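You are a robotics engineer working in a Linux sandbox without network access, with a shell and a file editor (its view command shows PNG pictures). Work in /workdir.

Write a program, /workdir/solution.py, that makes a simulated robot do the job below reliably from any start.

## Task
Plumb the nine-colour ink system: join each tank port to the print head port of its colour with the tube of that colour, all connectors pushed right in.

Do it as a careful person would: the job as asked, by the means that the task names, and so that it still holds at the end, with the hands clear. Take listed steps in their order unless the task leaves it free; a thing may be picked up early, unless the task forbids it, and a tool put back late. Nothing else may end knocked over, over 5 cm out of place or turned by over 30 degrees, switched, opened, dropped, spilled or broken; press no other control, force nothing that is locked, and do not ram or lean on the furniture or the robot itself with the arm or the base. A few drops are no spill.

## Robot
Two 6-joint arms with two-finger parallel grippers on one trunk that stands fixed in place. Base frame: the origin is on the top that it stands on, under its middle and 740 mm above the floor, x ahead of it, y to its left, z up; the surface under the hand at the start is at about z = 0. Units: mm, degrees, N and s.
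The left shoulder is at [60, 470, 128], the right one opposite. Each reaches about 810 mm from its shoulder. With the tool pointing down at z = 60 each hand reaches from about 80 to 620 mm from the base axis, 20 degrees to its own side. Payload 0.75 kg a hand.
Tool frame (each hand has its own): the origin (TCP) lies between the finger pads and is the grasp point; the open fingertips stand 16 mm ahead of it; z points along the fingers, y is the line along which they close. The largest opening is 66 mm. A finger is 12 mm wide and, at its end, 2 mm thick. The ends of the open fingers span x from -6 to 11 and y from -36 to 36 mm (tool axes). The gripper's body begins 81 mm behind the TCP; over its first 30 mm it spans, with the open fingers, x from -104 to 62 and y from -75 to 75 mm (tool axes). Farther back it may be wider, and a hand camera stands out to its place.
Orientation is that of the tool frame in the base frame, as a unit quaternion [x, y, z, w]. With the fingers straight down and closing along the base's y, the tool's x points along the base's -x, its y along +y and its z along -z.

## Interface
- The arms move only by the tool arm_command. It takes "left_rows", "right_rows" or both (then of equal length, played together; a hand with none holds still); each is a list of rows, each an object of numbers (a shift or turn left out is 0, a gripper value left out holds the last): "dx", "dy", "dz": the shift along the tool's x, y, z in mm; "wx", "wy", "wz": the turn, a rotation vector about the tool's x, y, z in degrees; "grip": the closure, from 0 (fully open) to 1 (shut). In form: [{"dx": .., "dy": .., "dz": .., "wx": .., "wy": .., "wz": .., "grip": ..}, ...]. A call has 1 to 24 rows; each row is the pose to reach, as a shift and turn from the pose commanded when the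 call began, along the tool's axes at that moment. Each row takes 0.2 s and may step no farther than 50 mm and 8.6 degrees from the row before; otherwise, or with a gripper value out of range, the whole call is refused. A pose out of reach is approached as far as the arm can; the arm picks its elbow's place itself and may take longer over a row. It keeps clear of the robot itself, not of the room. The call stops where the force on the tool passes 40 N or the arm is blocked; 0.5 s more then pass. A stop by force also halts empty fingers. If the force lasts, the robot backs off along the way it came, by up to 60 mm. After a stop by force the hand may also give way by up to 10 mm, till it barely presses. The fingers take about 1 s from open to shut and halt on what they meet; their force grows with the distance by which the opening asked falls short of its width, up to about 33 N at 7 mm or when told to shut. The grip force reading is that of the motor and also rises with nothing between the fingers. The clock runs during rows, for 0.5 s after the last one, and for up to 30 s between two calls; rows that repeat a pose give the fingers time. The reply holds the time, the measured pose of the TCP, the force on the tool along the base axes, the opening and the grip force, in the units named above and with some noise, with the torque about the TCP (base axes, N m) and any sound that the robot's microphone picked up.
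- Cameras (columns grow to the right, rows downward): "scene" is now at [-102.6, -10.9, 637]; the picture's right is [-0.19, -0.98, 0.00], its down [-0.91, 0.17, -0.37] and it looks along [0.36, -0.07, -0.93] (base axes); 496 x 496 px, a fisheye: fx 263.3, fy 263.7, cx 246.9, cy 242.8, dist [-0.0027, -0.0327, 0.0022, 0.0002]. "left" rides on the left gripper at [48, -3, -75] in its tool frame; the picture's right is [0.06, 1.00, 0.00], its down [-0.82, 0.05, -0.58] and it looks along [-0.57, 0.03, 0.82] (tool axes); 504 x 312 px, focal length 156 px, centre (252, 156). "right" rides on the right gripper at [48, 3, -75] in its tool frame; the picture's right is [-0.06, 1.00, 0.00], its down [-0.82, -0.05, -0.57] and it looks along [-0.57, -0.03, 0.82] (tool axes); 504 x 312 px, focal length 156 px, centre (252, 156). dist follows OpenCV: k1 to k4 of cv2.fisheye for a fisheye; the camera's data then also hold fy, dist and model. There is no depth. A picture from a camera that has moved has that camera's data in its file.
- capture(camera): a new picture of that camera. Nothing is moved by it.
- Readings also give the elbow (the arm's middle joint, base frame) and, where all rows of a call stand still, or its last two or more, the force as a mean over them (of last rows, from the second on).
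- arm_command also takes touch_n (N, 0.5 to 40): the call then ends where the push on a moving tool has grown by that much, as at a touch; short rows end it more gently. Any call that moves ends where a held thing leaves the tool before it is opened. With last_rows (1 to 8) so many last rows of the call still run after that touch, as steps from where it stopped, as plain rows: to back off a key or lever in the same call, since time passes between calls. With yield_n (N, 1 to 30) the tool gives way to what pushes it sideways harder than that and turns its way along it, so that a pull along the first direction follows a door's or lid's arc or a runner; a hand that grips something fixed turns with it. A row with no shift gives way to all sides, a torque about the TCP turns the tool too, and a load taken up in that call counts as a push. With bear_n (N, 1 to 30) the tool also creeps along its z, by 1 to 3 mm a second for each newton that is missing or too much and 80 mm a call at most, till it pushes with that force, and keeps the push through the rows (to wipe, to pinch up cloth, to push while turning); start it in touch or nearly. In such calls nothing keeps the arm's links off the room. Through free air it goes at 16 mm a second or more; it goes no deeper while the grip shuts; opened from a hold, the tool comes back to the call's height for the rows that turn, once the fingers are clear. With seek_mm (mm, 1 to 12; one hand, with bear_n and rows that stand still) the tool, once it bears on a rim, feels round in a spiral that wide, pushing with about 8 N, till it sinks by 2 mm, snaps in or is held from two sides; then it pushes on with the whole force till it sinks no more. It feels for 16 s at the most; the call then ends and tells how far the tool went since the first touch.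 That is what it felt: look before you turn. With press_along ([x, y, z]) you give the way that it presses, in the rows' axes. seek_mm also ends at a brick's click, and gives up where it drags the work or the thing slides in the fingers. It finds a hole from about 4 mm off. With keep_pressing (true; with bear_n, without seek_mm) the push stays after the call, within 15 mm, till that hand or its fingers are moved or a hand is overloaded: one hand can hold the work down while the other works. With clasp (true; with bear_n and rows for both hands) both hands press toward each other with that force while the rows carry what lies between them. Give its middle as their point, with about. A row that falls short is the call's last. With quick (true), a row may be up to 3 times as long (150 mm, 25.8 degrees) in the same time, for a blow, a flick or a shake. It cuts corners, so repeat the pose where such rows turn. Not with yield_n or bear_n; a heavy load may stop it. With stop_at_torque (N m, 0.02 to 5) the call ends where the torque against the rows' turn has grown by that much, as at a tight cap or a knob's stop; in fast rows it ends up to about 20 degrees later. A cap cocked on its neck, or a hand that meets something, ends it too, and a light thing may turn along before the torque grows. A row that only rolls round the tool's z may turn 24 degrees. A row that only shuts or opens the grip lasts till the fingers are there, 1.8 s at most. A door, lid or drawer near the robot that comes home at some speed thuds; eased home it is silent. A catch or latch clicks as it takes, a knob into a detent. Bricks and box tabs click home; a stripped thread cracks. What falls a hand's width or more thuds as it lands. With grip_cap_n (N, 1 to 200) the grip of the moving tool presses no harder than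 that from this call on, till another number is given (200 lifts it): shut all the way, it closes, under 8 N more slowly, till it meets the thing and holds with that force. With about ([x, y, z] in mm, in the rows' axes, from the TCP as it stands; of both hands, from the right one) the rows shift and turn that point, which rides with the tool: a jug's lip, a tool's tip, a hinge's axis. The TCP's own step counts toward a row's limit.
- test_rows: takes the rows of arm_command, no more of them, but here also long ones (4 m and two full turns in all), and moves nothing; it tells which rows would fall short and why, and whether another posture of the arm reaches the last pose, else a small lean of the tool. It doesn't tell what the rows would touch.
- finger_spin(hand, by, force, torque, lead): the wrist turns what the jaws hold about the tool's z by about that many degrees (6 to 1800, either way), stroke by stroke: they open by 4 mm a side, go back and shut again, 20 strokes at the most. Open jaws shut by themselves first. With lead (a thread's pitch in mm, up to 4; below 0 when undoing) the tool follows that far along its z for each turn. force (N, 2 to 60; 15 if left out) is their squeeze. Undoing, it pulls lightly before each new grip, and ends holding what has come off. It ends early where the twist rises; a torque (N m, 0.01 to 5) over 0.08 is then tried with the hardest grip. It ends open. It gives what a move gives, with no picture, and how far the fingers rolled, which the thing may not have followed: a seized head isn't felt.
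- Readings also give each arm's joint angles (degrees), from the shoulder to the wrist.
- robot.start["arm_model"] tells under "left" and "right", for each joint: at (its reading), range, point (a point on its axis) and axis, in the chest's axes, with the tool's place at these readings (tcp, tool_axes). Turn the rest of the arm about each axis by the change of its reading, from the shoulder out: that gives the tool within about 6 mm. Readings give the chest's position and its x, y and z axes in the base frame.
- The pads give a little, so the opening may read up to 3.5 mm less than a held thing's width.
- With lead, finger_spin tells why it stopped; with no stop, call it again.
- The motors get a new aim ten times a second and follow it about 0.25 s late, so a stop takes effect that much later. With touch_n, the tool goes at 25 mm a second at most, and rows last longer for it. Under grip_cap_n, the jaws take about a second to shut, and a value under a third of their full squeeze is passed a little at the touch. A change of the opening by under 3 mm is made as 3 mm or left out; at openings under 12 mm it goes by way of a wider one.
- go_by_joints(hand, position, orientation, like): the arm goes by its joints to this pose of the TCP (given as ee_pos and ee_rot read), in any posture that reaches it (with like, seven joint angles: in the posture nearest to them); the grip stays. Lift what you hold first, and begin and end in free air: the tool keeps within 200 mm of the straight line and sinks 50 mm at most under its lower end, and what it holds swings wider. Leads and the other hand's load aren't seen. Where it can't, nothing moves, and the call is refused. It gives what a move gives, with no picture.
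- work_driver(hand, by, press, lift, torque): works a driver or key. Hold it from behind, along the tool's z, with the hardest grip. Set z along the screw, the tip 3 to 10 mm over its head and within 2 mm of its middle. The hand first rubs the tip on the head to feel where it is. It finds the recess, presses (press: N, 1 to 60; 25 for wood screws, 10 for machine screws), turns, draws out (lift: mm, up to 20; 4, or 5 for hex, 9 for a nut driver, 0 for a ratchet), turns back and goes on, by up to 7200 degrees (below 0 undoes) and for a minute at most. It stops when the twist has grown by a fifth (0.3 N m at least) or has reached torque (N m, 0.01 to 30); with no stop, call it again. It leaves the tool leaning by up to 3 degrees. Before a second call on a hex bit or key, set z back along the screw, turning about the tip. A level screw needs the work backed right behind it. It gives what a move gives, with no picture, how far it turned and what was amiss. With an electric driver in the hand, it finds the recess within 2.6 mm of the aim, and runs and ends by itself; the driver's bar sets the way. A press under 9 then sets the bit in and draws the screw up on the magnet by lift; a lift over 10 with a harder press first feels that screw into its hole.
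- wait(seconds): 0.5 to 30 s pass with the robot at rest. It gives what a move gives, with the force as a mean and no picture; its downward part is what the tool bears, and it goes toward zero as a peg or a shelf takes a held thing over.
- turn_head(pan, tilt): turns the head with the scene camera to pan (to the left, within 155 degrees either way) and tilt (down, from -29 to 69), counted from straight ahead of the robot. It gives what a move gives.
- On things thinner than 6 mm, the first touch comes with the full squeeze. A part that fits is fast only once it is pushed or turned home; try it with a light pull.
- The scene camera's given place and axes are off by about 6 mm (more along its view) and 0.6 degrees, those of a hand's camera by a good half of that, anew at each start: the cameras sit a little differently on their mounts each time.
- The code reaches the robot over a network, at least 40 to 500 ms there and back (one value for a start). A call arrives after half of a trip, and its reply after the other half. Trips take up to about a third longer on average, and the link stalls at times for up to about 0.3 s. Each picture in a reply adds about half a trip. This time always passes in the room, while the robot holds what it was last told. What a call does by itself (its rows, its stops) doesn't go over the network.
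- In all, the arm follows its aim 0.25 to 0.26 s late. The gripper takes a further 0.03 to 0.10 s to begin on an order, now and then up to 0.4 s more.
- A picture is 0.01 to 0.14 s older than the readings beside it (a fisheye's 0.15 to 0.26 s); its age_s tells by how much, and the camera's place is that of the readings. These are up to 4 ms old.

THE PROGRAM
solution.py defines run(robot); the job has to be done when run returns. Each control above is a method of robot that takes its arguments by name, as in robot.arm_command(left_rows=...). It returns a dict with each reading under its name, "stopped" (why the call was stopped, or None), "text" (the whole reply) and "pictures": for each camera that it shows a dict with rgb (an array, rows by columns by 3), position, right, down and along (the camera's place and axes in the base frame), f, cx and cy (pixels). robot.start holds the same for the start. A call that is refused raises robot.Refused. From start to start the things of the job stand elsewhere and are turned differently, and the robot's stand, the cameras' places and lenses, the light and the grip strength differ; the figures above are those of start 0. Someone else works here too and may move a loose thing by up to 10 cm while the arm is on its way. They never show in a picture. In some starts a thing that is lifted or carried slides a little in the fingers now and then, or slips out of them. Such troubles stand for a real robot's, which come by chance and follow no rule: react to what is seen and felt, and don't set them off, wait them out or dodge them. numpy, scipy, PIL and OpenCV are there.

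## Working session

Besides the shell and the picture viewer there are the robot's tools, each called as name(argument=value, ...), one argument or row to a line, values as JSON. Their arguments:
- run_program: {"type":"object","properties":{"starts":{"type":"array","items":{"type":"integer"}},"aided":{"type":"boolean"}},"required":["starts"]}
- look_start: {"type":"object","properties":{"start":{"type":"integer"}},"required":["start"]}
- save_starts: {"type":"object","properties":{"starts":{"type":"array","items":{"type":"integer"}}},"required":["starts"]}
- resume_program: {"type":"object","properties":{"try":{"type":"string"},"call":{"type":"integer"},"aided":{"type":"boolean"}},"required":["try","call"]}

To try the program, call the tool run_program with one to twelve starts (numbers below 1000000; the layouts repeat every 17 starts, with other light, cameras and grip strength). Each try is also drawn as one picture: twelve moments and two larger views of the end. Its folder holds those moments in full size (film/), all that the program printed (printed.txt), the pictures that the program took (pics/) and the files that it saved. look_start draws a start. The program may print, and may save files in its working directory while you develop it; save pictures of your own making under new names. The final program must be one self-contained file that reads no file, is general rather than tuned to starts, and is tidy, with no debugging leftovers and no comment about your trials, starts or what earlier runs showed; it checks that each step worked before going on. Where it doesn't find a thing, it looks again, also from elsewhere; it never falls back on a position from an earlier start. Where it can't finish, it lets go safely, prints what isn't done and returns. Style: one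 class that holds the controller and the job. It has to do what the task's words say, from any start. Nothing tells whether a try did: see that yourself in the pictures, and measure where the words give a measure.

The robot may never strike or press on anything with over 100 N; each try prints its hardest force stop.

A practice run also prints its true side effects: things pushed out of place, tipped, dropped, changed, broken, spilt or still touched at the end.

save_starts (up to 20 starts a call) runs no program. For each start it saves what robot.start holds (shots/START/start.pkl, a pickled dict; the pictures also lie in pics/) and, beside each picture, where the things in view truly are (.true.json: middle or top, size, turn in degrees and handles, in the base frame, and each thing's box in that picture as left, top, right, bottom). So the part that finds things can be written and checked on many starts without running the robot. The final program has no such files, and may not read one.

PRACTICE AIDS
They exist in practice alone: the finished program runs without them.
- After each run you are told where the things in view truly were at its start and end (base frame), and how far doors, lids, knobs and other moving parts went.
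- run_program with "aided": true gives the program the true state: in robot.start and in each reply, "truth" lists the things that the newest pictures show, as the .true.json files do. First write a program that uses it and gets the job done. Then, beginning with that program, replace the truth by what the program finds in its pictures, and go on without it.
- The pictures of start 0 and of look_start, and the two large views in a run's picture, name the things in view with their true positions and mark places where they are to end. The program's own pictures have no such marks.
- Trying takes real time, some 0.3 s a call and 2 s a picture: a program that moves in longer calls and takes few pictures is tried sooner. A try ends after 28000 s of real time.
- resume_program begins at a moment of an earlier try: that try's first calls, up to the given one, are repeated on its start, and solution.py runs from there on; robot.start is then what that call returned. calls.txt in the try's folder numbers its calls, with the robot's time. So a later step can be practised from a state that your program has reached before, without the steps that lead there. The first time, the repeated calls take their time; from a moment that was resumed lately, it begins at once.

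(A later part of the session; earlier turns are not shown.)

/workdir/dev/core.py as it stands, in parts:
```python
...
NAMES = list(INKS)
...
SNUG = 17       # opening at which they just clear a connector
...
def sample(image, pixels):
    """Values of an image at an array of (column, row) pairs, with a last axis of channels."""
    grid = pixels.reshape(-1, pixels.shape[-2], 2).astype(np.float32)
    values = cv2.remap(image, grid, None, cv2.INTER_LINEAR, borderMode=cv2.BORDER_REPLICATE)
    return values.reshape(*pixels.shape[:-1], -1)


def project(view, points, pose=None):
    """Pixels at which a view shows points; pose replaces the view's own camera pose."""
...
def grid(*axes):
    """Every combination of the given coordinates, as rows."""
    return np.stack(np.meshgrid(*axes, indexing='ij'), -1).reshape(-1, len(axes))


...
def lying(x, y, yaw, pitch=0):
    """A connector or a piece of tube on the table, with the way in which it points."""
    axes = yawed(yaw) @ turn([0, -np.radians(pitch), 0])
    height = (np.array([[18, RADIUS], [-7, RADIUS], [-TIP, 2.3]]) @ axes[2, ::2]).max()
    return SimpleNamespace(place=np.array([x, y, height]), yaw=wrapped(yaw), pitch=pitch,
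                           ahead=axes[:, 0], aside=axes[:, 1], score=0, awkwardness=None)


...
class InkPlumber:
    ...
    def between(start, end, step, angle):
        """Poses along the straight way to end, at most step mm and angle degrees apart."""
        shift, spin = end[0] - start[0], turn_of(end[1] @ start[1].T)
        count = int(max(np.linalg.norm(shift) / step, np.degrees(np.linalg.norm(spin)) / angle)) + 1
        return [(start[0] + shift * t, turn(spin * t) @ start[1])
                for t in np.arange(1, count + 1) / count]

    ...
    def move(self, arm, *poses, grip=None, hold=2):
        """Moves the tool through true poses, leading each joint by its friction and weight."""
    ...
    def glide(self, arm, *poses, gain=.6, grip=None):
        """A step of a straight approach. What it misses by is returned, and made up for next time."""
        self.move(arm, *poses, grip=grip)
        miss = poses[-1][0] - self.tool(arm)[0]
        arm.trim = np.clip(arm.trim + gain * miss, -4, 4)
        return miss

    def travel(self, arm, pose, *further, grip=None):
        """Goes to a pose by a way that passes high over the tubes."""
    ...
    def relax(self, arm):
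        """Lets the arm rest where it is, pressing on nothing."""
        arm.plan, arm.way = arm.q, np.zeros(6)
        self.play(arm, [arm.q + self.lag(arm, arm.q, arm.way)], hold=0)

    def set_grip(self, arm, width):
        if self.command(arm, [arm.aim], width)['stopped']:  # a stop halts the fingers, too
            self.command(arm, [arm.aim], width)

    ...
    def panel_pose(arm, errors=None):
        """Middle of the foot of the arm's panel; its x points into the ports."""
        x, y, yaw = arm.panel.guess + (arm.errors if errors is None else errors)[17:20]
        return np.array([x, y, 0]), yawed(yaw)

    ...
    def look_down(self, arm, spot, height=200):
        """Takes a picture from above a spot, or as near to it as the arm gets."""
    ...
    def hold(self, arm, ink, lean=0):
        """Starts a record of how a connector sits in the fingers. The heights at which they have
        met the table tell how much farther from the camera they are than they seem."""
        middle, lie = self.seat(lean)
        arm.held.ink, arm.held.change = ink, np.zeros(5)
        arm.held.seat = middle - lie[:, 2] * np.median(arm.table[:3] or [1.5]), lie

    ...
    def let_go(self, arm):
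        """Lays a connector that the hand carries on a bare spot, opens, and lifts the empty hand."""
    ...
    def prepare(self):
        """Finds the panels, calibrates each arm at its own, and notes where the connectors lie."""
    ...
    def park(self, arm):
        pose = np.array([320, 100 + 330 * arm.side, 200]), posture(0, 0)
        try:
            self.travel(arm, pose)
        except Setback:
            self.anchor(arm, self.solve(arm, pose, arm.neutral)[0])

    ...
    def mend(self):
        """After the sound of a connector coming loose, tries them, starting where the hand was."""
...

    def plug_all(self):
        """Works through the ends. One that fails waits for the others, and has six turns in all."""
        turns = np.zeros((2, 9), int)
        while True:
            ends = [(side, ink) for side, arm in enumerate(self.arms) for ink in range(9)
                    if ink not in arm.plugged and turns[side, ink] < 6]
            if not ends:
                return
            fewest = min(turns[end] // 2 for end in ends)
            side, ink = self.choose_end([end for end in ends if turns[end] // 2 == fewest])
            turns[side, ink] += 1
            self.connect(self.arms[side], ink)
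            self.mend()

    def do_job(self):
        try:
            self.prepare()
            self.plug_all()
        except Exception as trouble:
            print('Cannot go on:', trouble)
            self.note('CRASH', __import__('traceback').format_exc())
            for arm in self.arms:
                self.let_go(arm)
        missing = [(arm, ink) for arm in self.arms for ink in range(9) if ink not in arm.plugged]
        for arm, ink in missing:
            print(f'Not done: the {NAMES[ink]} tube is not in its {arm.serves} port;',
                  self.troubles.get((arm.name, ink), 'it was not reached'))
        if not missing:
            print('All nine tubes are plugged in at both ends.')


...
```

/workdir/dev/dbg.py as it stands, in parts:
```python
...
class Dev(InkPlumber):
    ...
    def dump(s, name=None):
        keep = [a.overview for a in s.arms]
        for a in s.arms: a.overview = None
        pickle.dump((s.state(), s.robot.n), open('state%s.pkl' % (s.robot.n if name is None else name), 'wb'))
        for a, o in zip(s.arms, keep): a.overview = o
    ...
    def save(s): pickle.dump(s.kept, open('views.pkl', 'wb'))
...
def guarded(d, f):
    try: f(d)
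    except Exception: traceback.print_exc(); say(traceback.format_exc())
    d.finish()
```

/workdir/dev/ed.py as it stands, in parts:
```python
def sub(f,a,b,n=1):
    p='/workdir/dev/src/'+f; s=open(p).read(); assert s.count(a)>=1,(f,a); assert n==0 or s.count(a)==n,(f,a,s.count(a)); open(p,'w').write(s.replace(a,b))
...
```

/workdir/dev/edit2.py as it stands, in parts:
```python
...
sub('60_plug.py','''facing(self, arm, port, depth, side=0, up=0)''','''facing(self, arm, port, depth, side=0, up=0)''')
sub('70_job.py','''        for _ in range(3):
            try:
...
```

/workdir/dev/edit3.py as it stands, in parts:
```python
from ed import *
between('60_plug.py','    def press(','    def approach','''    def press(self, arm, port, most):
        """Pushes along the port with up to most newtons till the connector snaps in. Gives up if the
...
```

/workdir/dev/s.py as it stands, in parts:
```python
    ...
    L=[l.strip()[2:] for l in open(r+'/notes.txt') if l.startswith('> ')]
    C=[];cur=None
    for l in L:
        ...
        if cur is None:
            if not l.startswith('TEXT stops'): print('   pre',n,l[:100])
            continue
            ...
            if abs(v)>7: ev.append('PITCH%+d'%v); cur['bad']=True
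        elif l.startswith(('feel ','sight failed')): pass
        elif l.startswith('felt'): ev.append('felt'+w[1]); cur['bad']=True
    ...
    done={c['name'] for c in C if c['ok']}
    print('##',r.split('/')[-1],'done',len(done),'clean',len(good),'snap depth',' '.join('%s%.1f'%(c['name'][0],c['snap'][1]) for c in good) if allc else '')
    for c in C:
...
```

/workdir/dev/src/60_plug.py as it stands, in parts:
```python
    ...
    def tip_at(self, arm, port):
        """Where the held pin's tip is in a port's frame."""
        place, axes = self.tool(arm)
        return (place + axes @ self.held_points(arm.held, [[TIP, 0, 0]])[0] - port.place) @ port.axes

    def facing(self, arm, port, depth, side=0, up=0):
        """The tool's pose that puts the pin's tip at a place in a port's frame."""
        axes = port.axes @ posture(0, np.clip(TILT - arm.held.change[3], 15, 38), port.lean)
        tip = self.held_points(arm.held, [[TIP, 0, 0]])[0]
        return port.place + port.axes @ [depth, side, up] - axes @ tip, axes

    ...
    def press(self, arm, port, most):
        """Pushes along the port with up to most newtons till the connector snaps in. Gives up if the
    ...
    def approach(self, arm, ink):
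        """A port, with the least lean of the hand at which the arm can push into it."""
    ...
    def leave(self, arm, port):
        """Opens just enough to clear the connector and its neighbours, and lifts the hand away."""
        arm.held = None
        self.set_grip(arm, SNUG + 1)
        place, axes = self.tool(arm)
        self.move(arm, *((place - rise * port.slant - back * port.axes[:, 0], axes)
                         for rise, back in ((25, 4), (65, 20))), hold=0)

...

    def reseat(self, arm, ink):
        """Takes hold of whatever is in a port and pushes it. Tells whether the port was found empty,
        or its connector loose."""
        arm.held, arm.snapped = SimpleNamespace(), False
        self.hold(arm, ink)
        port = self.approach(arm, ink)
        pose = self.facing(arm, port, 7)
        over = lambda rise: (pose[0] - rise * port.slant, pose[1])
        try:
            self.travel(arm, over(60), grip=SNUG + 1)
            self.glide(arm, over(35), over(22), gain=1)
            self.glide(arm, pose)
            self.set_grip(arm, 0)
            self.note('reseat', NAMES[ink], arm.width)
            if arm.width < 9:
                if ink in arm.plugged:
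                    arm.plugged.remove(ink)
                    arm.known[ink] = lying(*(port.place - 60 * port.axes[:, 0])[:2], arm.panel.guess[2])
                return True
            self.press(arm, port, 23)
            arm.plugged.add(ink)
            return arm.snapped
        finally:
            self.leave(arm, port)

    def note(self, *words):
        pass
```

```bash
cd /workdir/dev; cat > edit4.py <<'E'
from ed import *
between('60_plug.py','    def reseat(','    def note(','''    def holds_fast(self, arm, port):
        """Whether the connector in the fingers stays in its port under a light pull."""
        tip = self.tip_at(arm, port)
        self.move(arm, self.facing(arm, port, *(tip - [8, 0, 0])))
        self.note('pull', tip, self.tip_at(arm, port), arm.force)
        return tip[0] - self.tip_at(arm, port)[0] < 5.5

    def reseat(self, arm, ink):
        """Takes hold of whatever is in a port and pushes it home, or lays it down if it stays loose.
        Tells whether anything was amiss."""
        arm.held, arm.snapped = SimpleNamespace(), False
        self.hold(arm, ink)
        port = self.approach(arm, ink)
        pose = self.facing(arm, port, 7)
        over = lambda rise: (pose[0] - rise * port.slant, pose[1])
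        try:
            self.travel(arm, over(60), grip=SNUG + 1)
            self.glide(arm, over(35), over(22), gain=1)
            self.glide(arm, pose)
            self.set_grip(arm, 0)
            self.note('reseat', NAMES[ink], arm.width)
            if arm.width > 9:
                self.press(arm, port, 23)
                if arm.snapped or self.holds_fast(arm, port):
                    self.relax(arm)
                    arm.plugged.add(ink)
                    return arm.snapped
                arm.plugged.discard(ink)
                self.move(arm, self.facing(arm, port, -23))
                self.let_go(arm)
            elif ink in arm.plugged:
                arm.plugged.remove(ink)
                arm.known[ink] = lying(*(port.place - 60 * port.axes[:, 0])[:2], arm.panel.guess[2])
            return True
        finally:
            if arm.held:
                self.leave(arm, port)

''')
sub('70_job.py','''    def plug_all(self):
        """Works through the ends. One that fails waits for the others, and has six turns in all."""
        turns = np.zeros((2, 9), int)
        while True:''','''    def inspect(self, arm):
        """Looks down on a panel, and tries each port in which no connector of its colour shows."""
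        origin, frame = self.panel_pose(arm)
        view = self.look_down(arm, origin - 25 * frame[:, 0], 180)
        body = grid(np.arange(-22, -5, 4), [-3, 0, 3], [3]) @ frame.T
        for ink in sorted(arm.plugged):
            shows = sample(view.inks[..., ink], project(view, self.port(arm, ink)[0] + body)).mean()
            self.note('shows', NAMES[ink], '%.2f' % shows)
            if shows < .3:
                self.reseat(arm, ink)

    def plug_all(self, turns):
        """Works through the ends. One that fails waits for the others, and has six turns in all."""
        while True:''')
sub('70_job.py','''            self.prepare()
            self.plug_all()
''','''            self.prepare()
            turns = np.zeros((2, 9), int)
            for _ in range(3):
                self.plug_all(turns)
                before = [set(arm.plugged) for arm in self.arms]
                for arm in self.arms:
                    with suppress(Setback):
                        self.inspect(arm)
                    self.park(arm)
                self.mend()
                if before == [arm.plugged for arm in self.arms]:
                    break
''')
E
python3 edit4.py; cat > full.py <<'E'
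def job(d):
    d.do_job(); d.save(); d.dump('end'); d.stage='x'; d.note('===== left extra t 0')
    if not PULL: return
    r=np.random.default_rng(int(d.robot.n))
    for arm in d.arms:
        for ink in r.choice(9,2,replace=False):
            with suppress(Setback): d.note('amiss',d.reseat(arm,int(ink)))
        d.park(arm)
PULL=True
def run(robot): guarded(Dev(robot), job)
E
python3 - <<'E'
p='s.py'; s=open(p).read()
s=s.replace("""        elif l.startswith(('feel ',""","""        elif l.startswith('shows'): SH.append(w[2])
        elif l.startswith(('feel ',""").replace("C=[];cur=None","C=[];cur=None;SH=[]").replace("""'clean',len(good),'snap depth',""","""'clean',len(good),'shows',' '.join(x[1:] if x[0]=='0' else '1' for x in SH),""").replace("if not l.startswith('TEXT stops'): print","if not l.startswith(('TEXT stops','row','plan')): print")
open(p,'w').write(s)
E
python3 build.py full.py; python3 -m pyflakes core.py 2>/dev/null
```

```text
(no output)
```

run_program(
  starts=[22,30,46,47,48,49,50,51,52,53,54,55],
)

```text
start 22: the program ran to its end; ended at 1164 s after 756 calls; force stops 0; side effects: none; picture: runs/029_start22/film.png
truly, at the start (base frame, mm): yellow ink tube middle [227.0, 45.0, 3.0]; yellow tube connector middle [174.0, 332.0, 6.0], turned 8.0 degrees; yellow tube connector middle [273.0, -245.0, 6.0], turned 10.0 degrees; blue ink tube middle [274.0, 197.0, 4.0]; blue tube connector middle [328.0, 484.0, 6.0], turned -9.0 degrees; blue tube connector middle [234.0, -93.0, 7.0], turned -11.0 degrees; orange ink tube middle [205.0, 170.0, 3.0]; orange tube connector middle [228.0, 461.0, 6.0], turned 0.0 degrees; orange tube connector middle [163.0, -119.0, 6.0], turned -7.0 degrees; black ink tube middle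 [287.0, 135.0, 3.0]; black tube connector middle [284.0, 428.0, 6.0], turned -4.0 degrees; black tube connector middle [293.0, -158.0, 6.0], turned 1.0 degrees; pink ink tube middle [330.0, 108.0, 3.0]; pink tube connector middle [330.0, 401.0, 6.0], turned 0.0 degrees; pink tube connector middle [330.0, -185.0, 6.0], turned 0.0 degrees; green ink tube middle [360.0, 132.0, 3.0]
truly, at the end (base frame, mm): yellow ink tube middle [340.0, 15.0, 13.0]; yellow tube connector middle [487.0, 219.0, 40.0], turned -88.0 degrees; yellow tube connector middle [284.0, -266.0, 7.0], turned -1.0 degrees; blue ink tube middle [355.0, 176.0, 15.0]; blue tube connector middle [307.0, 460.0, 6.0], turned -6.0 degrees; orange ink tube middle [372.0, -3.0, 18.0]; orange tube connector middle [488.0, 181.0, 40.0], turned -90.0 degrees; orange tube connector middle [488.0, -200.0, 40.0], turned -98.0 degrees; black ink tube middle [387.0, 226.0, 21.0]; black tube connector middle [488.0, 447.0, 40.0], turned -90.0 degrees; black tube connector middle [488.0, 10.0, 40.0], turned 91.0 degrees; pink ink tube middle [383.0, 72.0, 17.0]; pink tube connector middle [331.0, 353.0, 8.0], turned -25.0 degrees; green ink tube middle [390.0, 66.0, 18.0]; green tube connector middle [485.0, 143.0, 40.0], turned -87.0 degrees; grey ink tube middle [388.0, 198.0, 20.0]
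All nine tubes are plugged in at both ends.

start 30: the program ran to its end; ended at 3230 s after 2237 calls; force stops 1, the hardest at 40 N; side effects: none; picture: runs/029_start30/film.png
truly, at the start (base frame, mm): yellow ink tube middle [170.0, 188.0, 3.0]; yellow tube connector middle [177.0, 481.0, 6.0], turned -1.0 degrees; yellow tube connector middle [164.0, -105.0, 6.0], turned -1.0 degrees; blue ink tube middle [220.0, 158.0, 3.0]; blue tube connector middle [214.0, 451.0, 6.0], turned 1.0 degrees; blue tube connector middle [226.0, -135.0, 6.0], turned 1.0 degrees; orange ink tube middle [276.0, 33.0, 3.0]; orange tube connector middle [255.0, 325.0, 6.0], turned 4.0 degrees; orange tube connector middle [300.0, -259.0, 6.0], turned 5.0 degrees; black ink tube middle [299.0, 95.0, 3.0]; black tube connector middle [296.0, 388.0, 6.0], turned 0.0 degrees; black tube connector middle [314.0, -197.0, 6.0], turned 6.0 degrees; pink ink tube middle [350.0, 40.0, 3.0]; pink tube connector middle [334.0, 332.0, 6.0], turned 3.0 degrees; pink tube connector middle [365.0, -253.0, 6.0], turned 5.0 degrees; green ink tube middle [341.0, 216.0, 4.0]
truly, at the end (base frame, mm): yellow ink tube middle [361.0, 92.0, 16.0]; yellow tube connector middle [487.0, 219.0, 40.0], turned -88.0 degrees; blue ink tube middle [384.0, 161.0, 16.0]; blue tube connector middle [488.0, 371.0, 40.0], turned 90.0 degrees; orange ink tube middle [390.0, 19.0, 19.0]; orange tube connector middle [484.0, 181.0, 39.0], turned 90.0 degrees; black ink tube middle [390.0, 221.0, 16.0]; black tube connector middle [488.0, 447.0, 40.0], turned -91.0 degrees; black tube connector middle [487.0, 10.0, 40.0], turned 93.0 degrees; pink ink tube middle [392.0, 57.0, 16.0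]; pink tube connector middle [488.0, 257.0, 40.0], turned -90.0 degrees; green ink tube middle [386.0, 59.0, 21.0]; green tube connector middle [488.0, 143.0, 40.0], turned -91.0 degrees; grey ink tube middle [382.0, 234.0, 14.0]; grey tube connector middle [392.0, 507.0, 8.0], turned -20.0 degrees; grey tube connector middle [487.0, 40.0, 40.0], turned 39.0 degrees
All nine tubes are plugged in at both ends.

start 46: the program ran to its end; ended at 1031 s after 624 calls; force stops 0; side effects: none; picture: runs/029_start46/film.png
truly, at the start (base frame, mm): yellow ink tube middle [188.0, 69.0, 3.0]; yellow tube connector middle [172.0, 361.0, 6.0], turned 6.0 degrees; yellow tube connector middle [230.0, -219.0, 6.0], turned 9.0 degrees; blue ink tube middle [226.0, 181.0, 3.0]; blue tube connector middle [273.0, 467.0, 6.0], turned -12.0 degrees; blue tube connector middle [155.0, -99.0, 6.0], turned -7.0 degrees; orange ink tube middle [261.0, 93.0, 3.0]; orange tube connector middle [256.0, 385.0, 11.0], turned 12.0 degrees; orange tube connector middle [265.0, -200.0, 6.0], turned 1.0 degrees; black ink tube middle [349.0, 24.0, 3.0]; black tube connector middle [308.0, 314.0, 7.0], turned 4.0 degrees; black tube connector middle [387.0, -267.0, 6.0], turned 8.0 degrees; pink ink tube middle [316.0, 112.0, 3.0]; pink tube connector middle [327.0, 404.0, 6.0], turned 2.0 degrees; pink tube connector middle [309.0, -180.0, 6.0], turned -2.0 degrees; green ink tube middle [411.0, 208.0, 5.0]
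truly, at the end (base frame, mm): yellow ink tube middle [355.0, 54.0, 18.0]; yellow tube connector middle [488.0, 219.0, 40.0], turned -92.0 degrees; blue ink tube middle [380.0, 162.0, 25.0]; blue tube connector middle [488.0, 371.0, 40.0], turned -90.0 degrees; orange ink tube middle [370.0, -8.0, 18.0]; orange tube connector middle [488.0, 181.0, 40.0], turned -91.0 degrees; black ink tube middle [387.0, 225.0, 21.0]; black tube connector middle [488.0, 447.0, 40.0], turned -88.0 degrees; black tube connector middle [487.0, 10.0, 39.0], turned 99.0 degrees; pink ink tube middle [361.0, 48.0, 17.0]; pink tube connector middle [272.0, 317.0, 8.0], turned 11.0 degrees; green ink tube middle [378.0, 53.0, 18.0]; green tube connector middle [488.0, 143.0, 40.0], turned 90.0 degrees; grey ink tube middle [399.0, 181.0, 16.0]; grey tube connector middle [488.0, 409.0, 40.0], turned -90.0 degrees; grey tube connector middle [488.0, 40.0, 40.0], turned 90.0 degrees
All nine tubes are plugged in at both ends.

start 47: the program ran to its end; ended at 10465 s after 7319 calls; force stops 5, the hardest at 43 N; side effects: none; picture: runs/029_start47/film.png
truly, at the start (base frame, mm): yellow ink tube middle [170.0, 188.0, 3.0]; yellow tube connector middle [177.0, 481.0, 6.0], turned -1.0 degrees; yellow tube connector middle [164.0, -105.0, 6.0], turned -1.0 degrees; blue ink tube middle [220.0, 158.0, 3.0]; blue tube connector middle [214.0, 451.0, 6.0], turned 1.0 degrees; blue tube connector middle [226.0, -135.0, 6.0], turned 1.0 degrees; orange ink tube middle [276.0, 33.0, 3.0]; orange tube connector middle [255.0, 325.0, 6.0], turned 4.0 degrees; orange tube connector middle [300.0, -259.0, 6.0], turned 5.0 degrees; black ink tube middle [299.0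, 95.0, 3.0]; black tube connector middle [296.0, 388.0, 6.0], turned 0.0 degrees; black tube connector middle [314.0, -197.0, 6.0], turned 6.0 degrees; pink ink tube middle [350.0, 40.0, 3.0]; pink tube connector middle [334.0, 332.0, 6.0], turned 3.0 degrees; pink tube connector middle [365.0, -253.0, 6.0], turned 5.0 degrees; green ink tube middle [341.0, 216.0, 4.0]
truly, at the end (base frame, mm): yellow ink tube middle [382.0, 130.0, 20.0]; yellow tube connector middle [306.0, 394.0, 8.0], turned -124.0 degrees; blue ink tube middle [396.0, 161.0, 18.0]; blue tube connector middle [488.0, 371.0, 40.0], turned -90.0 degrees; orange ink tube middle [411.0, 6.0, 22.0]; orange tube connector middle [485.0, 181.0, 40.0], turned -89.0 degrees; orange tube connector middle [488.0, -200.0, 40.0], turned 89.0 degrees; black ink tube middle [402.0, 213.0, 16.0]; black tube connector middle [487.0, 447.0, 40.0], turned -89.0 degrees; black tube connector middle [487.0, 10.0, 40.0], turned -89.0 degrees; pink ink tube middle [420.0, 47.0, 21.0]; pink tube connector middle [481.0, 259.0, 40.0], turned 85.0 degrees; green ink tube middle [410.0, 29.0, 24.0]; green tube connector middle [486.0, 143.0, 40.0], turned 88.0 degrees; grey ink tube middle [393.0, 169.0, 15.0]; grey tube connector middle [401.0, 439.0, 7.0], turned -28.0 degrees
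Not done: the grey tube is not in its tank port; its connector sits badly in the fingers
Not done: the red tube is not in its tank port; its connector is not to be seen
Not done: the grey tube is not in its print head port; the hand cannot get at its connector

start 48: the program ran to its end; ended at 1646 s after 1176 calls; force stops 0; side effects: none; picture: runs/029_start48/film.png
truly, at the start (base frame, mm): yellow ink tube middle [224.0, 32.0, 3.0]; yellow tube connector middle [293.0, -252.0, 6.0], turned 12.0 degrees; blue ink tube middle [182.0, 142.0, 3.0]; blue tube connector middle [178.0, -151.0, 7.0], turned 0.0 degrees; orange ink tube middle [236.0, 121.0, 4.0]; orange tube connector middle [255.0, 410.0, 6.0], turned -1.0 degrees; orange tube connector middle [136.0, -138.0, 7.0], turned -56.0 degrees; black ink tube middle [308.0, 172.0, 3.0]; black tube connector middle [304.0, 465.0, 6.0], turned 1.0 degrees; black tube connector middle [311.0, -121.0, 6.0], turned 1.0 degrees; pink ink tube middle [346.0, 34.0, 3.0]; pink tube connector middle [320.0, 326.0, 6.0], turned 6.0 degrees; pink tube connector middle [384.0, -256.0, 6.0], turned 6.0 degrees; green ink tube middle [376.0, 85.0, 3.0]; green tube connector middle [348.0, 372.0, 6.0], turned 10.0 degrees; green tube connector middle [350.0, -204.0, 7.0], turned -7.0 degrees
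truly, at the end (base frame, mm): yellow ink tube middle [364.0, 46.0, 16.0]; yellow tube connector middle [487.0, 219.0, 40.0], turned -89.0 degrees; blue ink tube middle [391.0, 154.0, 20.0]; blue tube connector middle [488.0, 371.0, 40.0], turned -90.0 degrees; orange ink tube middle [386.0, 3.0, 22.0]; orange tube connector middle [488.0, 181.0, 40.0], turned -90.0 degrees; black ink tube middle [388.0, 229.0, 16.0]; black tube connector middle [487.0, 447.0, 40.0], turned -87.0 degrees; black tube connector middle [488.0, 10.0, 40.0], turned 90.0 degrees; pink ink tube middle [387.0, 30.0, 16.0]; pink tube connector middle [485.0, 257.0, 40.0], turned -87.0 degrees; green ink tube middle [417.0, -2.0, 13.0]; green tube connector middle [484.0, 143.0, 40.0], turned -90.0 degrees; grey ink tube middle [359.0, 180.0, 9.0]; grey tube connector middle [329.0, 449.0, 7.0], turned -10.0 degrees; grey tube connector middle [486.0, 40.0, 40.0], turned 103.0 degrees
All nine tubes are plugged in at both ends.

start 49: the program ran to its end; ended at 14269 s after 8620 calls; force stops 3, the hardest at 44 N; side effects: none; picture: runs/029_start49/film.png
truly, at the start (base frame, mm): yellow ink tube middle [227.0, 12.0, 3.0]; yellow tube connector middle [234.0, 304.0, 6.0], turned -12.0 degrees; yellow tube connector middle [244.0, -280.0, 6.0], turned 4.0 degrees; blue ink tube middle [191.0, 139.0, 3.0]; blue tube connector middle [192.0, 432.0, 6.0], turned 1.0 degrees; blue tube connector middle [188.0, -154.0, 6.0], turned 0.0 degrees; orange ink tube middle [171.0, 205.0, 3.0]; orange tube connector middle [158.0, -85.0, 6.0], turned -4.0 degrees; black ink tube middle [280.0, 149.0, 3.0]; black tube connector middle [260.0, 441.0, 6.0], turned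 4.0 degrees; black tube connector middle [316.0, -141.0, 7.0], turned 9.0 degrees; pink ink tube middle [303.0, 66.0, 3.0]; pink tube connector middle [321.0, 358.0, 6.0], turned -4.0 degrees; pink tube connector middle [284.0, -227.0, 6.0], turned -4.0 degrees; green ink tube middle [359.0, 158.0, 3.0]; green tube connector middle [373.0, 451.0, 6.0], turned -3.0 degrees
truly, at the end (base frame, mm): yellow ink tube middle [337.0, 68.0, 16.0]; yellow tube connector middle [330.0, 315.0, 8.0], turned 6.0 degrees; yellow tube connector middle [380.0, -158.0, 8.0], turned -72.0 degrees; blue ink tube middle [361.0, 156.0, 11.0]; blue tube connector middle [347.0, 416.0, 8.0], turned -9.0 degrees; blue tube connector middle [458.0, 51.0, 8.0], turned -47.0 degrees; orange ink tube middle [326.0, 3.0, 13.0]; orange tube connector middle [338.0, 275.0, 9.0], turned -131.0 degrees; black ink tube middle [341.0, 115.0, 16.0]; black tube connector middle [350.0, 345.0, 7.0], turned -24.0 degrees; black tube connector middle [299.0, -101.0, 9.0], turned -37.0 degrees; pink ink tube middle [362.0, 51.0, 20.0]; pink tube connector middle [460.0, 206.0, 7.0], turned -71.0 degrees; pink tube connector middle [343.0, -41.0, 18.0], turned -25.0 degrees; green ink tube middle [331.0, 1.0, 18.0]; green tube connector middle [359.0, 107.0, 27.0], turned -107.0 degrees
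Not done: the black tube is not in its tank port; it was not reached
Not done: the grey tube is not in its tank port; its connector sits badly in the fingers
Not done: the blue tube is not in its tank port; it was not reached
Not done: the teal tube is not in its tank port; its connector sits badly in the fingers
Not done: the red tube is not in its tank port; its connector sits badly in the fingers
Not done: the pink tube is not in its tank port; the fingers missed its tube
Not done: the yellow tube is not in its tank port; its pin does not go into the port
Not done: the orange tube is not in its tank port; it was not reached
Not done: the green tube is not in its tank port; its tube is not where it was
Not done: the black tube is not in its print head port; its connector sits badly in the fingers
Not done: the grey tube is not in its print head port; it was not reached
Not done: the blue tube is not in its print head port; its connector sits badly in the fingers
Not done: the teal tube is not in its print head port; it was not reached
Not done: the red tube is not in its print head port; its connector sits badly in the fingers
Not done: the pink tube is not in its print head port; the hand cannot get at its connector
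Not done: the yellow tube is not in its print head port; the hand cannot get at its connector
Not done: the orange tube is not in its print head port; it was not reached
Not done: the green tube is not in its print head port; the fingers missed its tube

start 50: the program ran to its end; ended at 1188 s after 713 calls; force stops 0; side effects: none; picture: runs/029_start50/film.png
truly, at the start (base frame, mm): yellow ink tube middle [162.0, 188.0, 3.0]; yellow tube connector middle [190.0, 480.0, 6.0], turned -5.0 degrees; yellow tube connector middle [134.0, -104.0, 6.0], turned -5.0 degrees; blue ink tube middle [232.0, 89.0, 3.0]; blue tube connector middle [230.0, 382.0, 6.0], turned 1.0 degrees; blue tube connector middle [235.0, -204.0, 6.0], turned 1.0 degrees; orange ink tube middle [274.0, 193.0, 3.0]; orange tube connector middle [275.0, 486.0, 6.0], turned -2.0 degrees; orange tube connector middle [272.0, -100.0, 6.0], turned 0.0 degrees; black ink tube middle [285.0, 130.0, 3.0]; black tube connector middle [286.0, 423.0, 6.0], turned -2.0 degrees; black tube connector middle [288.0, -163.0, 6.0], turned 1.0 degrees; pink ink tube middle [333.0, 185.0, 3.0]; pink tube connector middle [348.0, 478.0, 6.0], turned -3.0 degrees; pink tube connector middle [318.0, -107.0, 6.0], turned -3.0 degrees; green ink tube middle [394.0, 192.0, 3.0]
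truly, at the end (base frame, mm): yellow ink tube middle [352.0, 67.0, 17.0]; yellow tube connector middle [488.0, 219.0, 40.0], turned -89.0 degrees; blue ink tube middle [379.0, 158.0, 20.0]; blue tube connector middle [488.0, 371.0, 40.0], turned -89.0 degrees; orange ink tube middle [356.0, 25.0, 11.0]; orange tube connector middle [301.0, 307.0, 7.0], turned -4.0 degrees; orange tube connector middle [487.0, -199.0, 40.0], turned 90.0 degrees; black ink tube middle [338.0, 202.0, 11.0]; black tube connector middle [274.0, 481.0, 7.0], turned -1.0 degrees; black tube connector middle [487.0, 10.0, 40.0], turned 88.0 degrees; pink ink tube middle [388.0, 55.0, 16.0]; pink tube connector middle [488.0, 257.0, 40.0], turned -90.0 degrees; green ink tube middle [357.0, 56.0, 11.0]; green tube connector middle [488.0, 143.0, 40.0], turned -90.0 degrees; green tube connector middle [287.0, -194.0, 6.0], turned 166.0 degrees; grey ink tube middle [389.0, 192.0, 16.0]
All nine tubes are plugged in at both ends.

start 51: the program ran to its end; ended at 17384 s after 11806 calls; force stops 5, the hardest at 40 N; side effects: none; picture: runs/029_start51/film.png
truly, at the start (base frame, mm): yellow ink tube middle [183.0, 65.0, 3.0]; yellow tube connector middle [150.0, 356.0, 6.0], turned 6.0 degrees; yellow tube connector middle [215.0, -226.0, 6.0], turned 6.0 degrees; blue ink tube middle [237.0, 171.0, 3.0]; blue tube connector middle [241.0, 464.0, 6.0], turned -1.0 degrees; blue tube connector middle [233.0, -122.0, 6.0], turned -1.0 degrees; orange ink tube middle [278.0, 75.0, 3.0]; orange tube connector middle [276.0, 368.0, 6.0], turned 0.0 degrees; orange tube connector middle [279.0, -218.0, 6.0], turned 0.0 degrees; black ink tube middle [310.0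, 134.0, 3.0]; black tube connector middle [366.0, 418.0, 6.0], turned -22.0 degrees; black tube connector middle [300.0, -158.0, 6.0], turned 0.0 degrees; pink ink tube middle [306.0, 186.0, 3.0]; pink tube connector middle [283.0, 478.0, 6.0], turned 5.0 degrees; pink tube connector middle [318.0, -107.0, 6.0], turned 2.0 degrees; green ink tube middle [357.0, 117.0, 3.0]
truly, at the end (base frame, mm): yellow ink tube middle [351.0, 91.0, 17.0]; yellow tube connector middle [372.0, 213.0, 17.0], turned -50.0 degrees; blue ink tube middle [335.0, 133.0, 26.0]; blue tube connector middle [355.0, 216.0, 62.0], turned 80.0 degrees; blue tube connector middle [214.0, -59.0, 7.0], turned -93.0 degrees; orange ink tube middle [372.0, 111.0, 24.0]; orange tube connector middle [477.0, 189.0, 8.0], turned 53.0 degrees; orange tube connector middle [403.0, -103.0, 10.0], turned 62.0 degrees; black ink tube middle [366.0, 124.0, 27.0]; black tube connector middle [417.0, 121.0, 16.0], turned 161.0 degrees; black tube connector middle [484.0, 9.0, 40.0], turned -88.0 degrees; pink ink tube middle [362.0, 153.0, 19.0]; pink tube connector middle [405.0, 323.0, 8.0], turned 138.0 degrees; pink tube connector middle [355.0, -50.0, 22.0], turned 177.0 degrees; green ink tube middle [352.0, 147.0, 25.0]; green tube connector middle [332.0, 300.0, 7.0], turned -7.0 degrees
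Not done: the black tube is not in its tank port; its tube is not where it was
Not done: the grey tube is not in its tank port; its connector sits badly in the fingers
Not done: the blue tube is not in its tank port; the hand cannot get at its connector
Not done: the teal tube is not in its tank port; its connector is not to be seen
Not done: the red tube is not in its tank port; the hand cannot get at its connector
Not done: the pink tube is not in its tank port; its tube is not where it was
Not done: the yellow tube is not in its tank port; the hand cannot get at its connector
Not done: the orange tube is not in its tank port; the fingers missed its tube
Not done: the green tube is not in its tank port; it was not reached
Not done: the grey tube is not in its print head port; its connector is not to be seen
Not done: the blue tube is not in its print head port; its connector sits badly in the fingers
Not done: the teal tube is not in its print head port; the hand cannot get at its connector
Not done: the red tube is not in its print head port; its connector sits badly in the fingers
Not done: the pink tube is not in its print head port; its connector is not in the fingers
Not done: the yellow tube is not in its print head port; its pin does not go into the port
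Not done: the orange tube is not in its print head port; the hand cannot get at its connector
Not done: the green tube is not in its print head port; its connector sits badly in the fingers

start 52: the program ran to its end; ended at 3347 s after 1873 calls; force stops 2, the hardest at 51 N; side effects: none; picture: runs/029_start52/film.png
truly, at the start (base frame, mm): yellow ink tube middle [159.0, 156.0, 3.0]; yellow tube connector middle [203.0, 446.0, 6.0], turned -9.0 degrees; yellow tube connector middle [115.0, -134.0, 6.0], turned -9.0 degrees; blue ink tube middle [240.0, 132.0, 3.0]; blue tube connector middle [240.0, 425.0, 6.0], turned 0.0 degrees; blue tube connector middle [240.0, -161.0, 6.0], turned 0.0 degrees; orange ink tube middle [313.0, 2.0, 3.0]; orange tube connector middle [267.0, 291.0, 6.0], turned 5.0 degrees; orange tube connector middle [354.0, -287.0, 6.0], turned 9.0 degrees; black ink tube middle [297.0, 185.0, 3.0]; black tube connector middle [304.0, 478.0, 6.0], turned -2.0 degrees; black tube connector middle [287.0, -108.0, 6.0], turned -2.0 degrees; pink ink tube middle [343.0, 212.0, 3.0]; pink tube connector middle [353.0, 504.0, 6.0], turned -2.0 degrees; pink tube connector middle [333.0, -81.0, 7.0], turned -2.0 degrees; green ink tube middle [360.0, 132.0, 3.0]
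truly, at the end (base frame, mm): yellow ink tube middle [367.0, 150.0, 17.0]; yellow tube connector middle [314.0, 434.0, 7.0], turned 8.0 degrees; blue ink tube middle [382.0, 188.0, 19.0]; blue tube connector middle [354.0, 470.0, 8.0], turned -21.0 degrees; orange ink tube middle [387.0, -11.0, 17.0]; orange tube connector middle [487.0, 181.0, 40.0], turned -89.0 degrees; orange tube connector middle [488.0, -200.0, 40.0], turned -91.0 degrees; black ink tube middle [390.0, 219.0, 19.0]; black tube connector middle [488.0, 447.0, 40.0], turned -88.0 degrees; black tube connector middle [485.0, 10.0, 40.0], turned 92.0 degrees; pink ink tube middle [393.0, 54.0, 18.0]; pink tube connector middle [488.0, 257.0, 40.0], turned -90.0 degrees; green ink tube middle [393.0, 57.0, 17.0]; green tube connector middle [488.0, 143.0, 40.0], turned -89.0 degrees; grey ink tube middle [377.0, 216.0, 14.0]; grey tube connector middle [488.0, 409.0, 40.0], turned -90.0 degrees
All nine tubes are plugged in at both ends.

start 53: the program ran to its end; ended at 878 s after 624 calls; force stops 0; side effects: none; picture: runs/029_start53/film.png
truly, at the start (base frame, mm): yellow ink tube middle [158.0, 102.0, 3.0]; yellow tube connector middle [110.0, -187.0, 6.0], turned -9.0 degrees; blue ink tube middle [223.0, 199.0, 3.0]; blue tube connector middle [279.0, -82.0, 6.0], turned 12.0 degrees; orange ink tube middle [250.0, 75.0, 3.0]; orange tube connector middle [277.0, 365.0, 6.0], turned 3.0 degrees; orange tube connector middle [236.0, -215.0, 6.0], turned 1.0 degrees; black ink tube middle [267.0, 206.0, 4.0]; black tube connector middle [298.0, -82.0, 6.0], turned -4.0 degrees; pink ink tube middle [350.0, 187.0, 3.0]; pink tube connector middle [360.0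, 480.0, 6.0], turned -2.0 degrees; pink tube connector middle [340.0, -106.0, 6.0], turned -2.0 degrees; green ink tube middle [326.0, 106.0, 3.0]; green tube connector middle [346.0, 398.0, 6.0], turned -4.0 degrees; green tube connector middle [305.0, -186.0, 6.0], turned -4.0 degrees; grey ink tube middle [372.0, 81.0, 3.0]
truly, at the end (base frame, mm): yellow ink tube middle [354.0, 71.0, 16.0]; yellow tube connector middle [488.0, 219.0, 40.0], turned -88.0 degrees; blue ink tube middle [387.0, 157.0, 16.0]; blue tube connector middle [488.0, 371.0, 40.0], turned -88.0 degrees; orange ink tube middle [393.0, 28.0, 24.0]; orange tube connector middle [488.0, 181.0, 40.0], turned -92.0 degrees; black ink tube middle [392.0, 214.0, 19.0]; black tube connector middle [488.0, 447.0, 40.0], turned -89.0 degrees; black tube connector middle [485.0, 10.0, 40.0], turned 95.0 degrees; pink ink tube middle [387.0, 54.0, 16.0]; pink tube connector middle [482.0, 257.0, 40.0], turned -87.0 degrees; green ink tube middle [373.0, 44.0, 15.0]; green tube connector middle [488.0, 143.0, 40.0], turned -90.0 degrees; grey ink tube middle [383.0, 196.0, 13.0]; grey tube connector middle [488.0, 409.0, 40.0], turned -90.0 degrees; grey tube connector middle [488.0, 40.0, 40.0], turned 96.0 degrees
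All nine tubes are plugged in at both ends.

start 54: the program ran to its end; ended at 899 s after 662 calls; force stops 0; side effects: none; picture: runs/029_start54/film.png
truly, at the start (base frame, mm): yellow ink tube middle [181.0, 188.0, 3.0]; yellow tube connector middle [197.0, 481.0, 6.0], turned -3.0 degrees; yellow tube connector middle [166.0, -104.0, 6.0], turned -3.0 degrees; blue ink tube middle [245.0, 197.0, 3.0]; blue tube connector middle [263.0, 490.0, 6.0], turned -4.0 degrees; blue tube connector middle [230.0, -95.0, 7.0], turned -4.0 degrees; orange ink tube middle [250.0, 92.0, 3.0]; orange tube connector middle [298.0, 379.0, 7.0], turned -27.0 degrees; orange tube connector middle [232.0, -200.0, 6.0], turned -3.0 degrees; black ink tube middle [284.0, 144.0, 3.0]; black tube connector middle [274.0, 437.0, 6.0], turned 2.0 degrees; black tube connector middle [295.0, -149.0, 6.0], turned 2.0 degrees; pink ink tube middle [322.0, 151.0, 3.0]; pink tube connector middle [314.0, 444.0, 6.0], turned 1.0 degrees; pink tube connector middle [329.0, -142.0, 6.0], turned 1.0 degrees; green ink tube middle [360.0, 132.0, 3.0]
truly, at the end (base frame, mm): yellow ink tube middle [353.0, 75.0, 16.0]; yellow tube connector middle [488.0, 219.0, 40.0], turned -88.0 degrees; blue ink tube middle [382.0, 169.0, 22.0]; blue tube connector middle [488.0, 371.0, 40.0], turned -88.0 degrees; orange ink tube middle [387.0, 18.0, 23.0]; orange tube connector middle [488.0, 181.0, 40.0], turned -88.0 degrees; orange tube connector middle [488.0, -200.0, 40.0], turned 92.0 degrees; black ink tube middle [396.0, 210.0, 27.0]; black tube connector middle [488.0, 447.0, 40.0], turned -89.0 degrees; black tube connector middle [488.0, 10.0, 40.0],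 turned 92.0 degrees; pink ink tube middle [385.0, 53.0, 17.0]; pink tube connector middle [488.0, 257.0, 40.0], turned -88.0 degrees; green ink tube middle [381.0, 48.0, 15.0]; green tube connector middle [485.0, 143.0, 40.0], turned -87.0 degrees; grey ink tube middle [380.0, 203.0, 16.0]; grey tube connector middle [488.0, 409.0, 40.0], turned -89.0 degrees
All nine tubes are plugged in at both ends.

start 55: the program ran to its end; ended at 1160 s after 654 calls; force stops 0; side effects: none; picture: runs/029_start55/film.png
truly, at the start (base frame, mm): yellow ink tube middle [236.0, 188.0, 3.0]; yellow tube connector middle [286.0, 476.0, 6.0], turned -9.0 degrees; yellow tube connector middle [172.0, -97.0, 6.0], turned -14.0 degrees; blue ink tube middle [236.0, 116.0, 3.0]; blue tube connector middle [207.0, 405.0, 6.0], turned 8.0 degrees; blue tube connector middle [231.0, -175.0, 6.0], turned 0.0 degrees; orange ink tube middle [268.0, 109.0, 4.0]; orange tube connector middle [268.0, 402.0, 10.0], turned 3.0 degrees; orange tube connector middle [270.0, -183.0, 7.0], turned 0.0 degrees; black ink tube middle [272.0, 180.0, 3.0]; black tube connector middle [240.0, 471.0, 6.0], turned 4.0 degrees; black tube connector middle [295.0, -111.0, 6.0], turned 1.0 degrees; pink ink tube middle [330.0, 108.0, 3.0]; pink tube connector middle [330.0, 401.0, 6.0], turned 0.0 degrees; pink tube connector middle [330.0, -185.0, 6.0], turned 0.0 degrees; green ink tube middle [355.0, 170.0, 3.0]
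truly, at the end (base frame, mm): yellow ink tube middle [353.0, 69.0, 16.0]; yellow tube connector middle [485.0, 219.0, 40.0], turned -87.0 degrees; blue ink tube middle [381.0, 161.0, 22.0]; blue tube connector middle [488.0, 371.0, 40.0], turned -89.0 degrees; orange ink tube middle [395.0, 13.0, 27.0]; orange tube connector middle [487.0, 181.0, 40.0], turned -91.0 degrees; orange tube connector middle [488.0, -200.0, 40.0], turned 89.0 degrees; black ink tube middle [388.0, 225.0, 20.0]; black tube connector middle [488.0, 447.0, 40.0], turned -89.0 degrees; black tube connector middle [488.0, 10.0, 40.0], turned 91.0 degrees; pink ink tube middle [351.0, 47.0, 8.0]; pink tube connector middle [309.0, 328.0, 7.0], turned 5.0 degrees; pink tube connector middle [316.0, -227.0, 6.0], turned 166.0 degrees; green ink tube middle [371.0, 44.0, 13.0]; green tube connector middle [488.0, 143.0, 40.0], turned -90.0 degrees; grey ink tube middle [391.0, 192.0, 15.0]
All nine tubes are plugged in at both ends.
```

```bash
cd /workdir/dev; wc -l src/*; cat edit4.py; cat full.py; cat build.py
```

```text
  142 src/00_head.py
  102 src/10_kin.py
  127 src/20_move.py
  238 src/30_panel.py
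  241 src/40_find.py
  232 src/50_grasp.py
  221 src/60_plug.py
  192 src/70_job.py
 1495 total
from ed import *
between('60_plug.py','    def reseat(','    def note(','''    def holds_fast(self, arm, port):
        """Whether the connector in the fingers stays in its port under a light pull."""
        tip = self.tip_at(arm, port)
        self.move(arm, self.facing(arm, port, *(tip - [8, 0, 0])))
        self.note('pull', tip, self.tip_at(arm, port), arm.force)
        return tip[0] - self.tip_at(arm, port)[0] < 5.5

    def reseat(self, arm, ink):
        """Takes hold of whatever is in a port and pushes it home, or lays it down if it stays loose.
        Tells whether anything was amiss."""
        arm.held, arm.snapped = SimpleNamespace(), False
        self.hold(arm, ink)
        port = self.approach(arm, ink)
        pose = self.facing(arm, port, 7)
        over = lambda rise: (pose[0] - rise * port.slant, pose[1])
        try:
            self.travel(arm, over(60), grip=SNUG + 1)
            self.glide(arm, over(35), over(22), gain=1)
            self.glide(arm, pose)
            self.set_grip(arm, 0)
            self.note('reseat', NAMES[ink], arm.width)
            if arm.width > 9:
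                self.press(arm, port, 23)
                if arm.snapped or self.holds_fast(arm, port):
                    self.relax(arm)
                    arm.plugged.add(ink)
                    return arm.snapped
                arm.plugged.discard(ink)
                self.move(arm, self.facing(arm, port, -23))
                self.let_go(arm)
            elif ink in arm.plugged:
                arm.plugged.remove(ink)
                arm.known[ink] = lying(*(port.place - 60 * port.axes[:, 0])[:2], arm.panel.guess[2])
            return True
        finally:
            if arm.held:
                self.leave(arm, port)

''')
sub('70_job.py','''    def plug_all(self):
        """Works through the ends. One that fails waits for the others, and has six turns in all."""
        turns = np.zeros((2, 9), int)
        while True:''','''    def inspect(self, arm):
        """Looks down on a panel, and tries each port in which no connector of its colour shows."""
        origin, frame = self.panel_pose(arm)
        view = self.look_down(arm, origin - 25 * frame[:, 0], 180)
        body = grid(np.arange(-22, -5, 4), [-3, 0, 3], [3]) @ frame.T
        for ink in sorted(arm.plugged):
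            shows = sample(view.inks[..., ink], project(view, self.port(arm, ink)[0] + body)).mean()
            self.note('shows', NAMES[ink], '%.2f' % shows)
            if shows < .3:
                self.reseat(arm, ink)

    def plug_all(self, turns):
        """Works through the ends. One that fails waits for the others, and has six turns in all."""
        while True:''')
sub('70_job.py','''            self.prepare()
            self.plug_all()
''','''            self.prepare()
            turns = np.zeros((2, 9), int)
            for _ in range(3):
                self.plug_all(turns)
                before = [set(arm.plugged) for arm in self.arms]
                for arm in self.arms:
                    with suppress(Setback):
                        self.inspect(arm)
                    self.park(arm)
                self.mend()
                if before == [arm.plugged for arm in self.arms]:
                    break
''')
def job(d):
    d.do_job(); d.save(); d.dump('end'); d.stage='x'; d.note('===== left extra t 0')
    if not PULL: return
    r=np.random.default_rng(int(d.robot.n))
    for arm in d.arms:
        for ink in r.choice(9,2,replace=False):
            with suppress(Setback): d.note('amiss',d.reseat(arm,int(ink)))
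        d.park(arm)
PULL=True
def run(robot): guarded(Dev(robot), job)
import sys,glob
src=''.join(open(f).read() for f in sorted(glob.glob('/workdir/dev/src/*.py')))
open('/workdir/dev/core.py','w').write(src)
if len(sys.argv)>1:
    if sys.argv[1]=='final': open('/workdir/solution.py','w').write(src)
    else: open('/workdir/solution.py','w').write(src+'\n\n'+open('/workdir/dev/dbg.py').read()+'\n\n'+open(sys.argv[1]).read())
```

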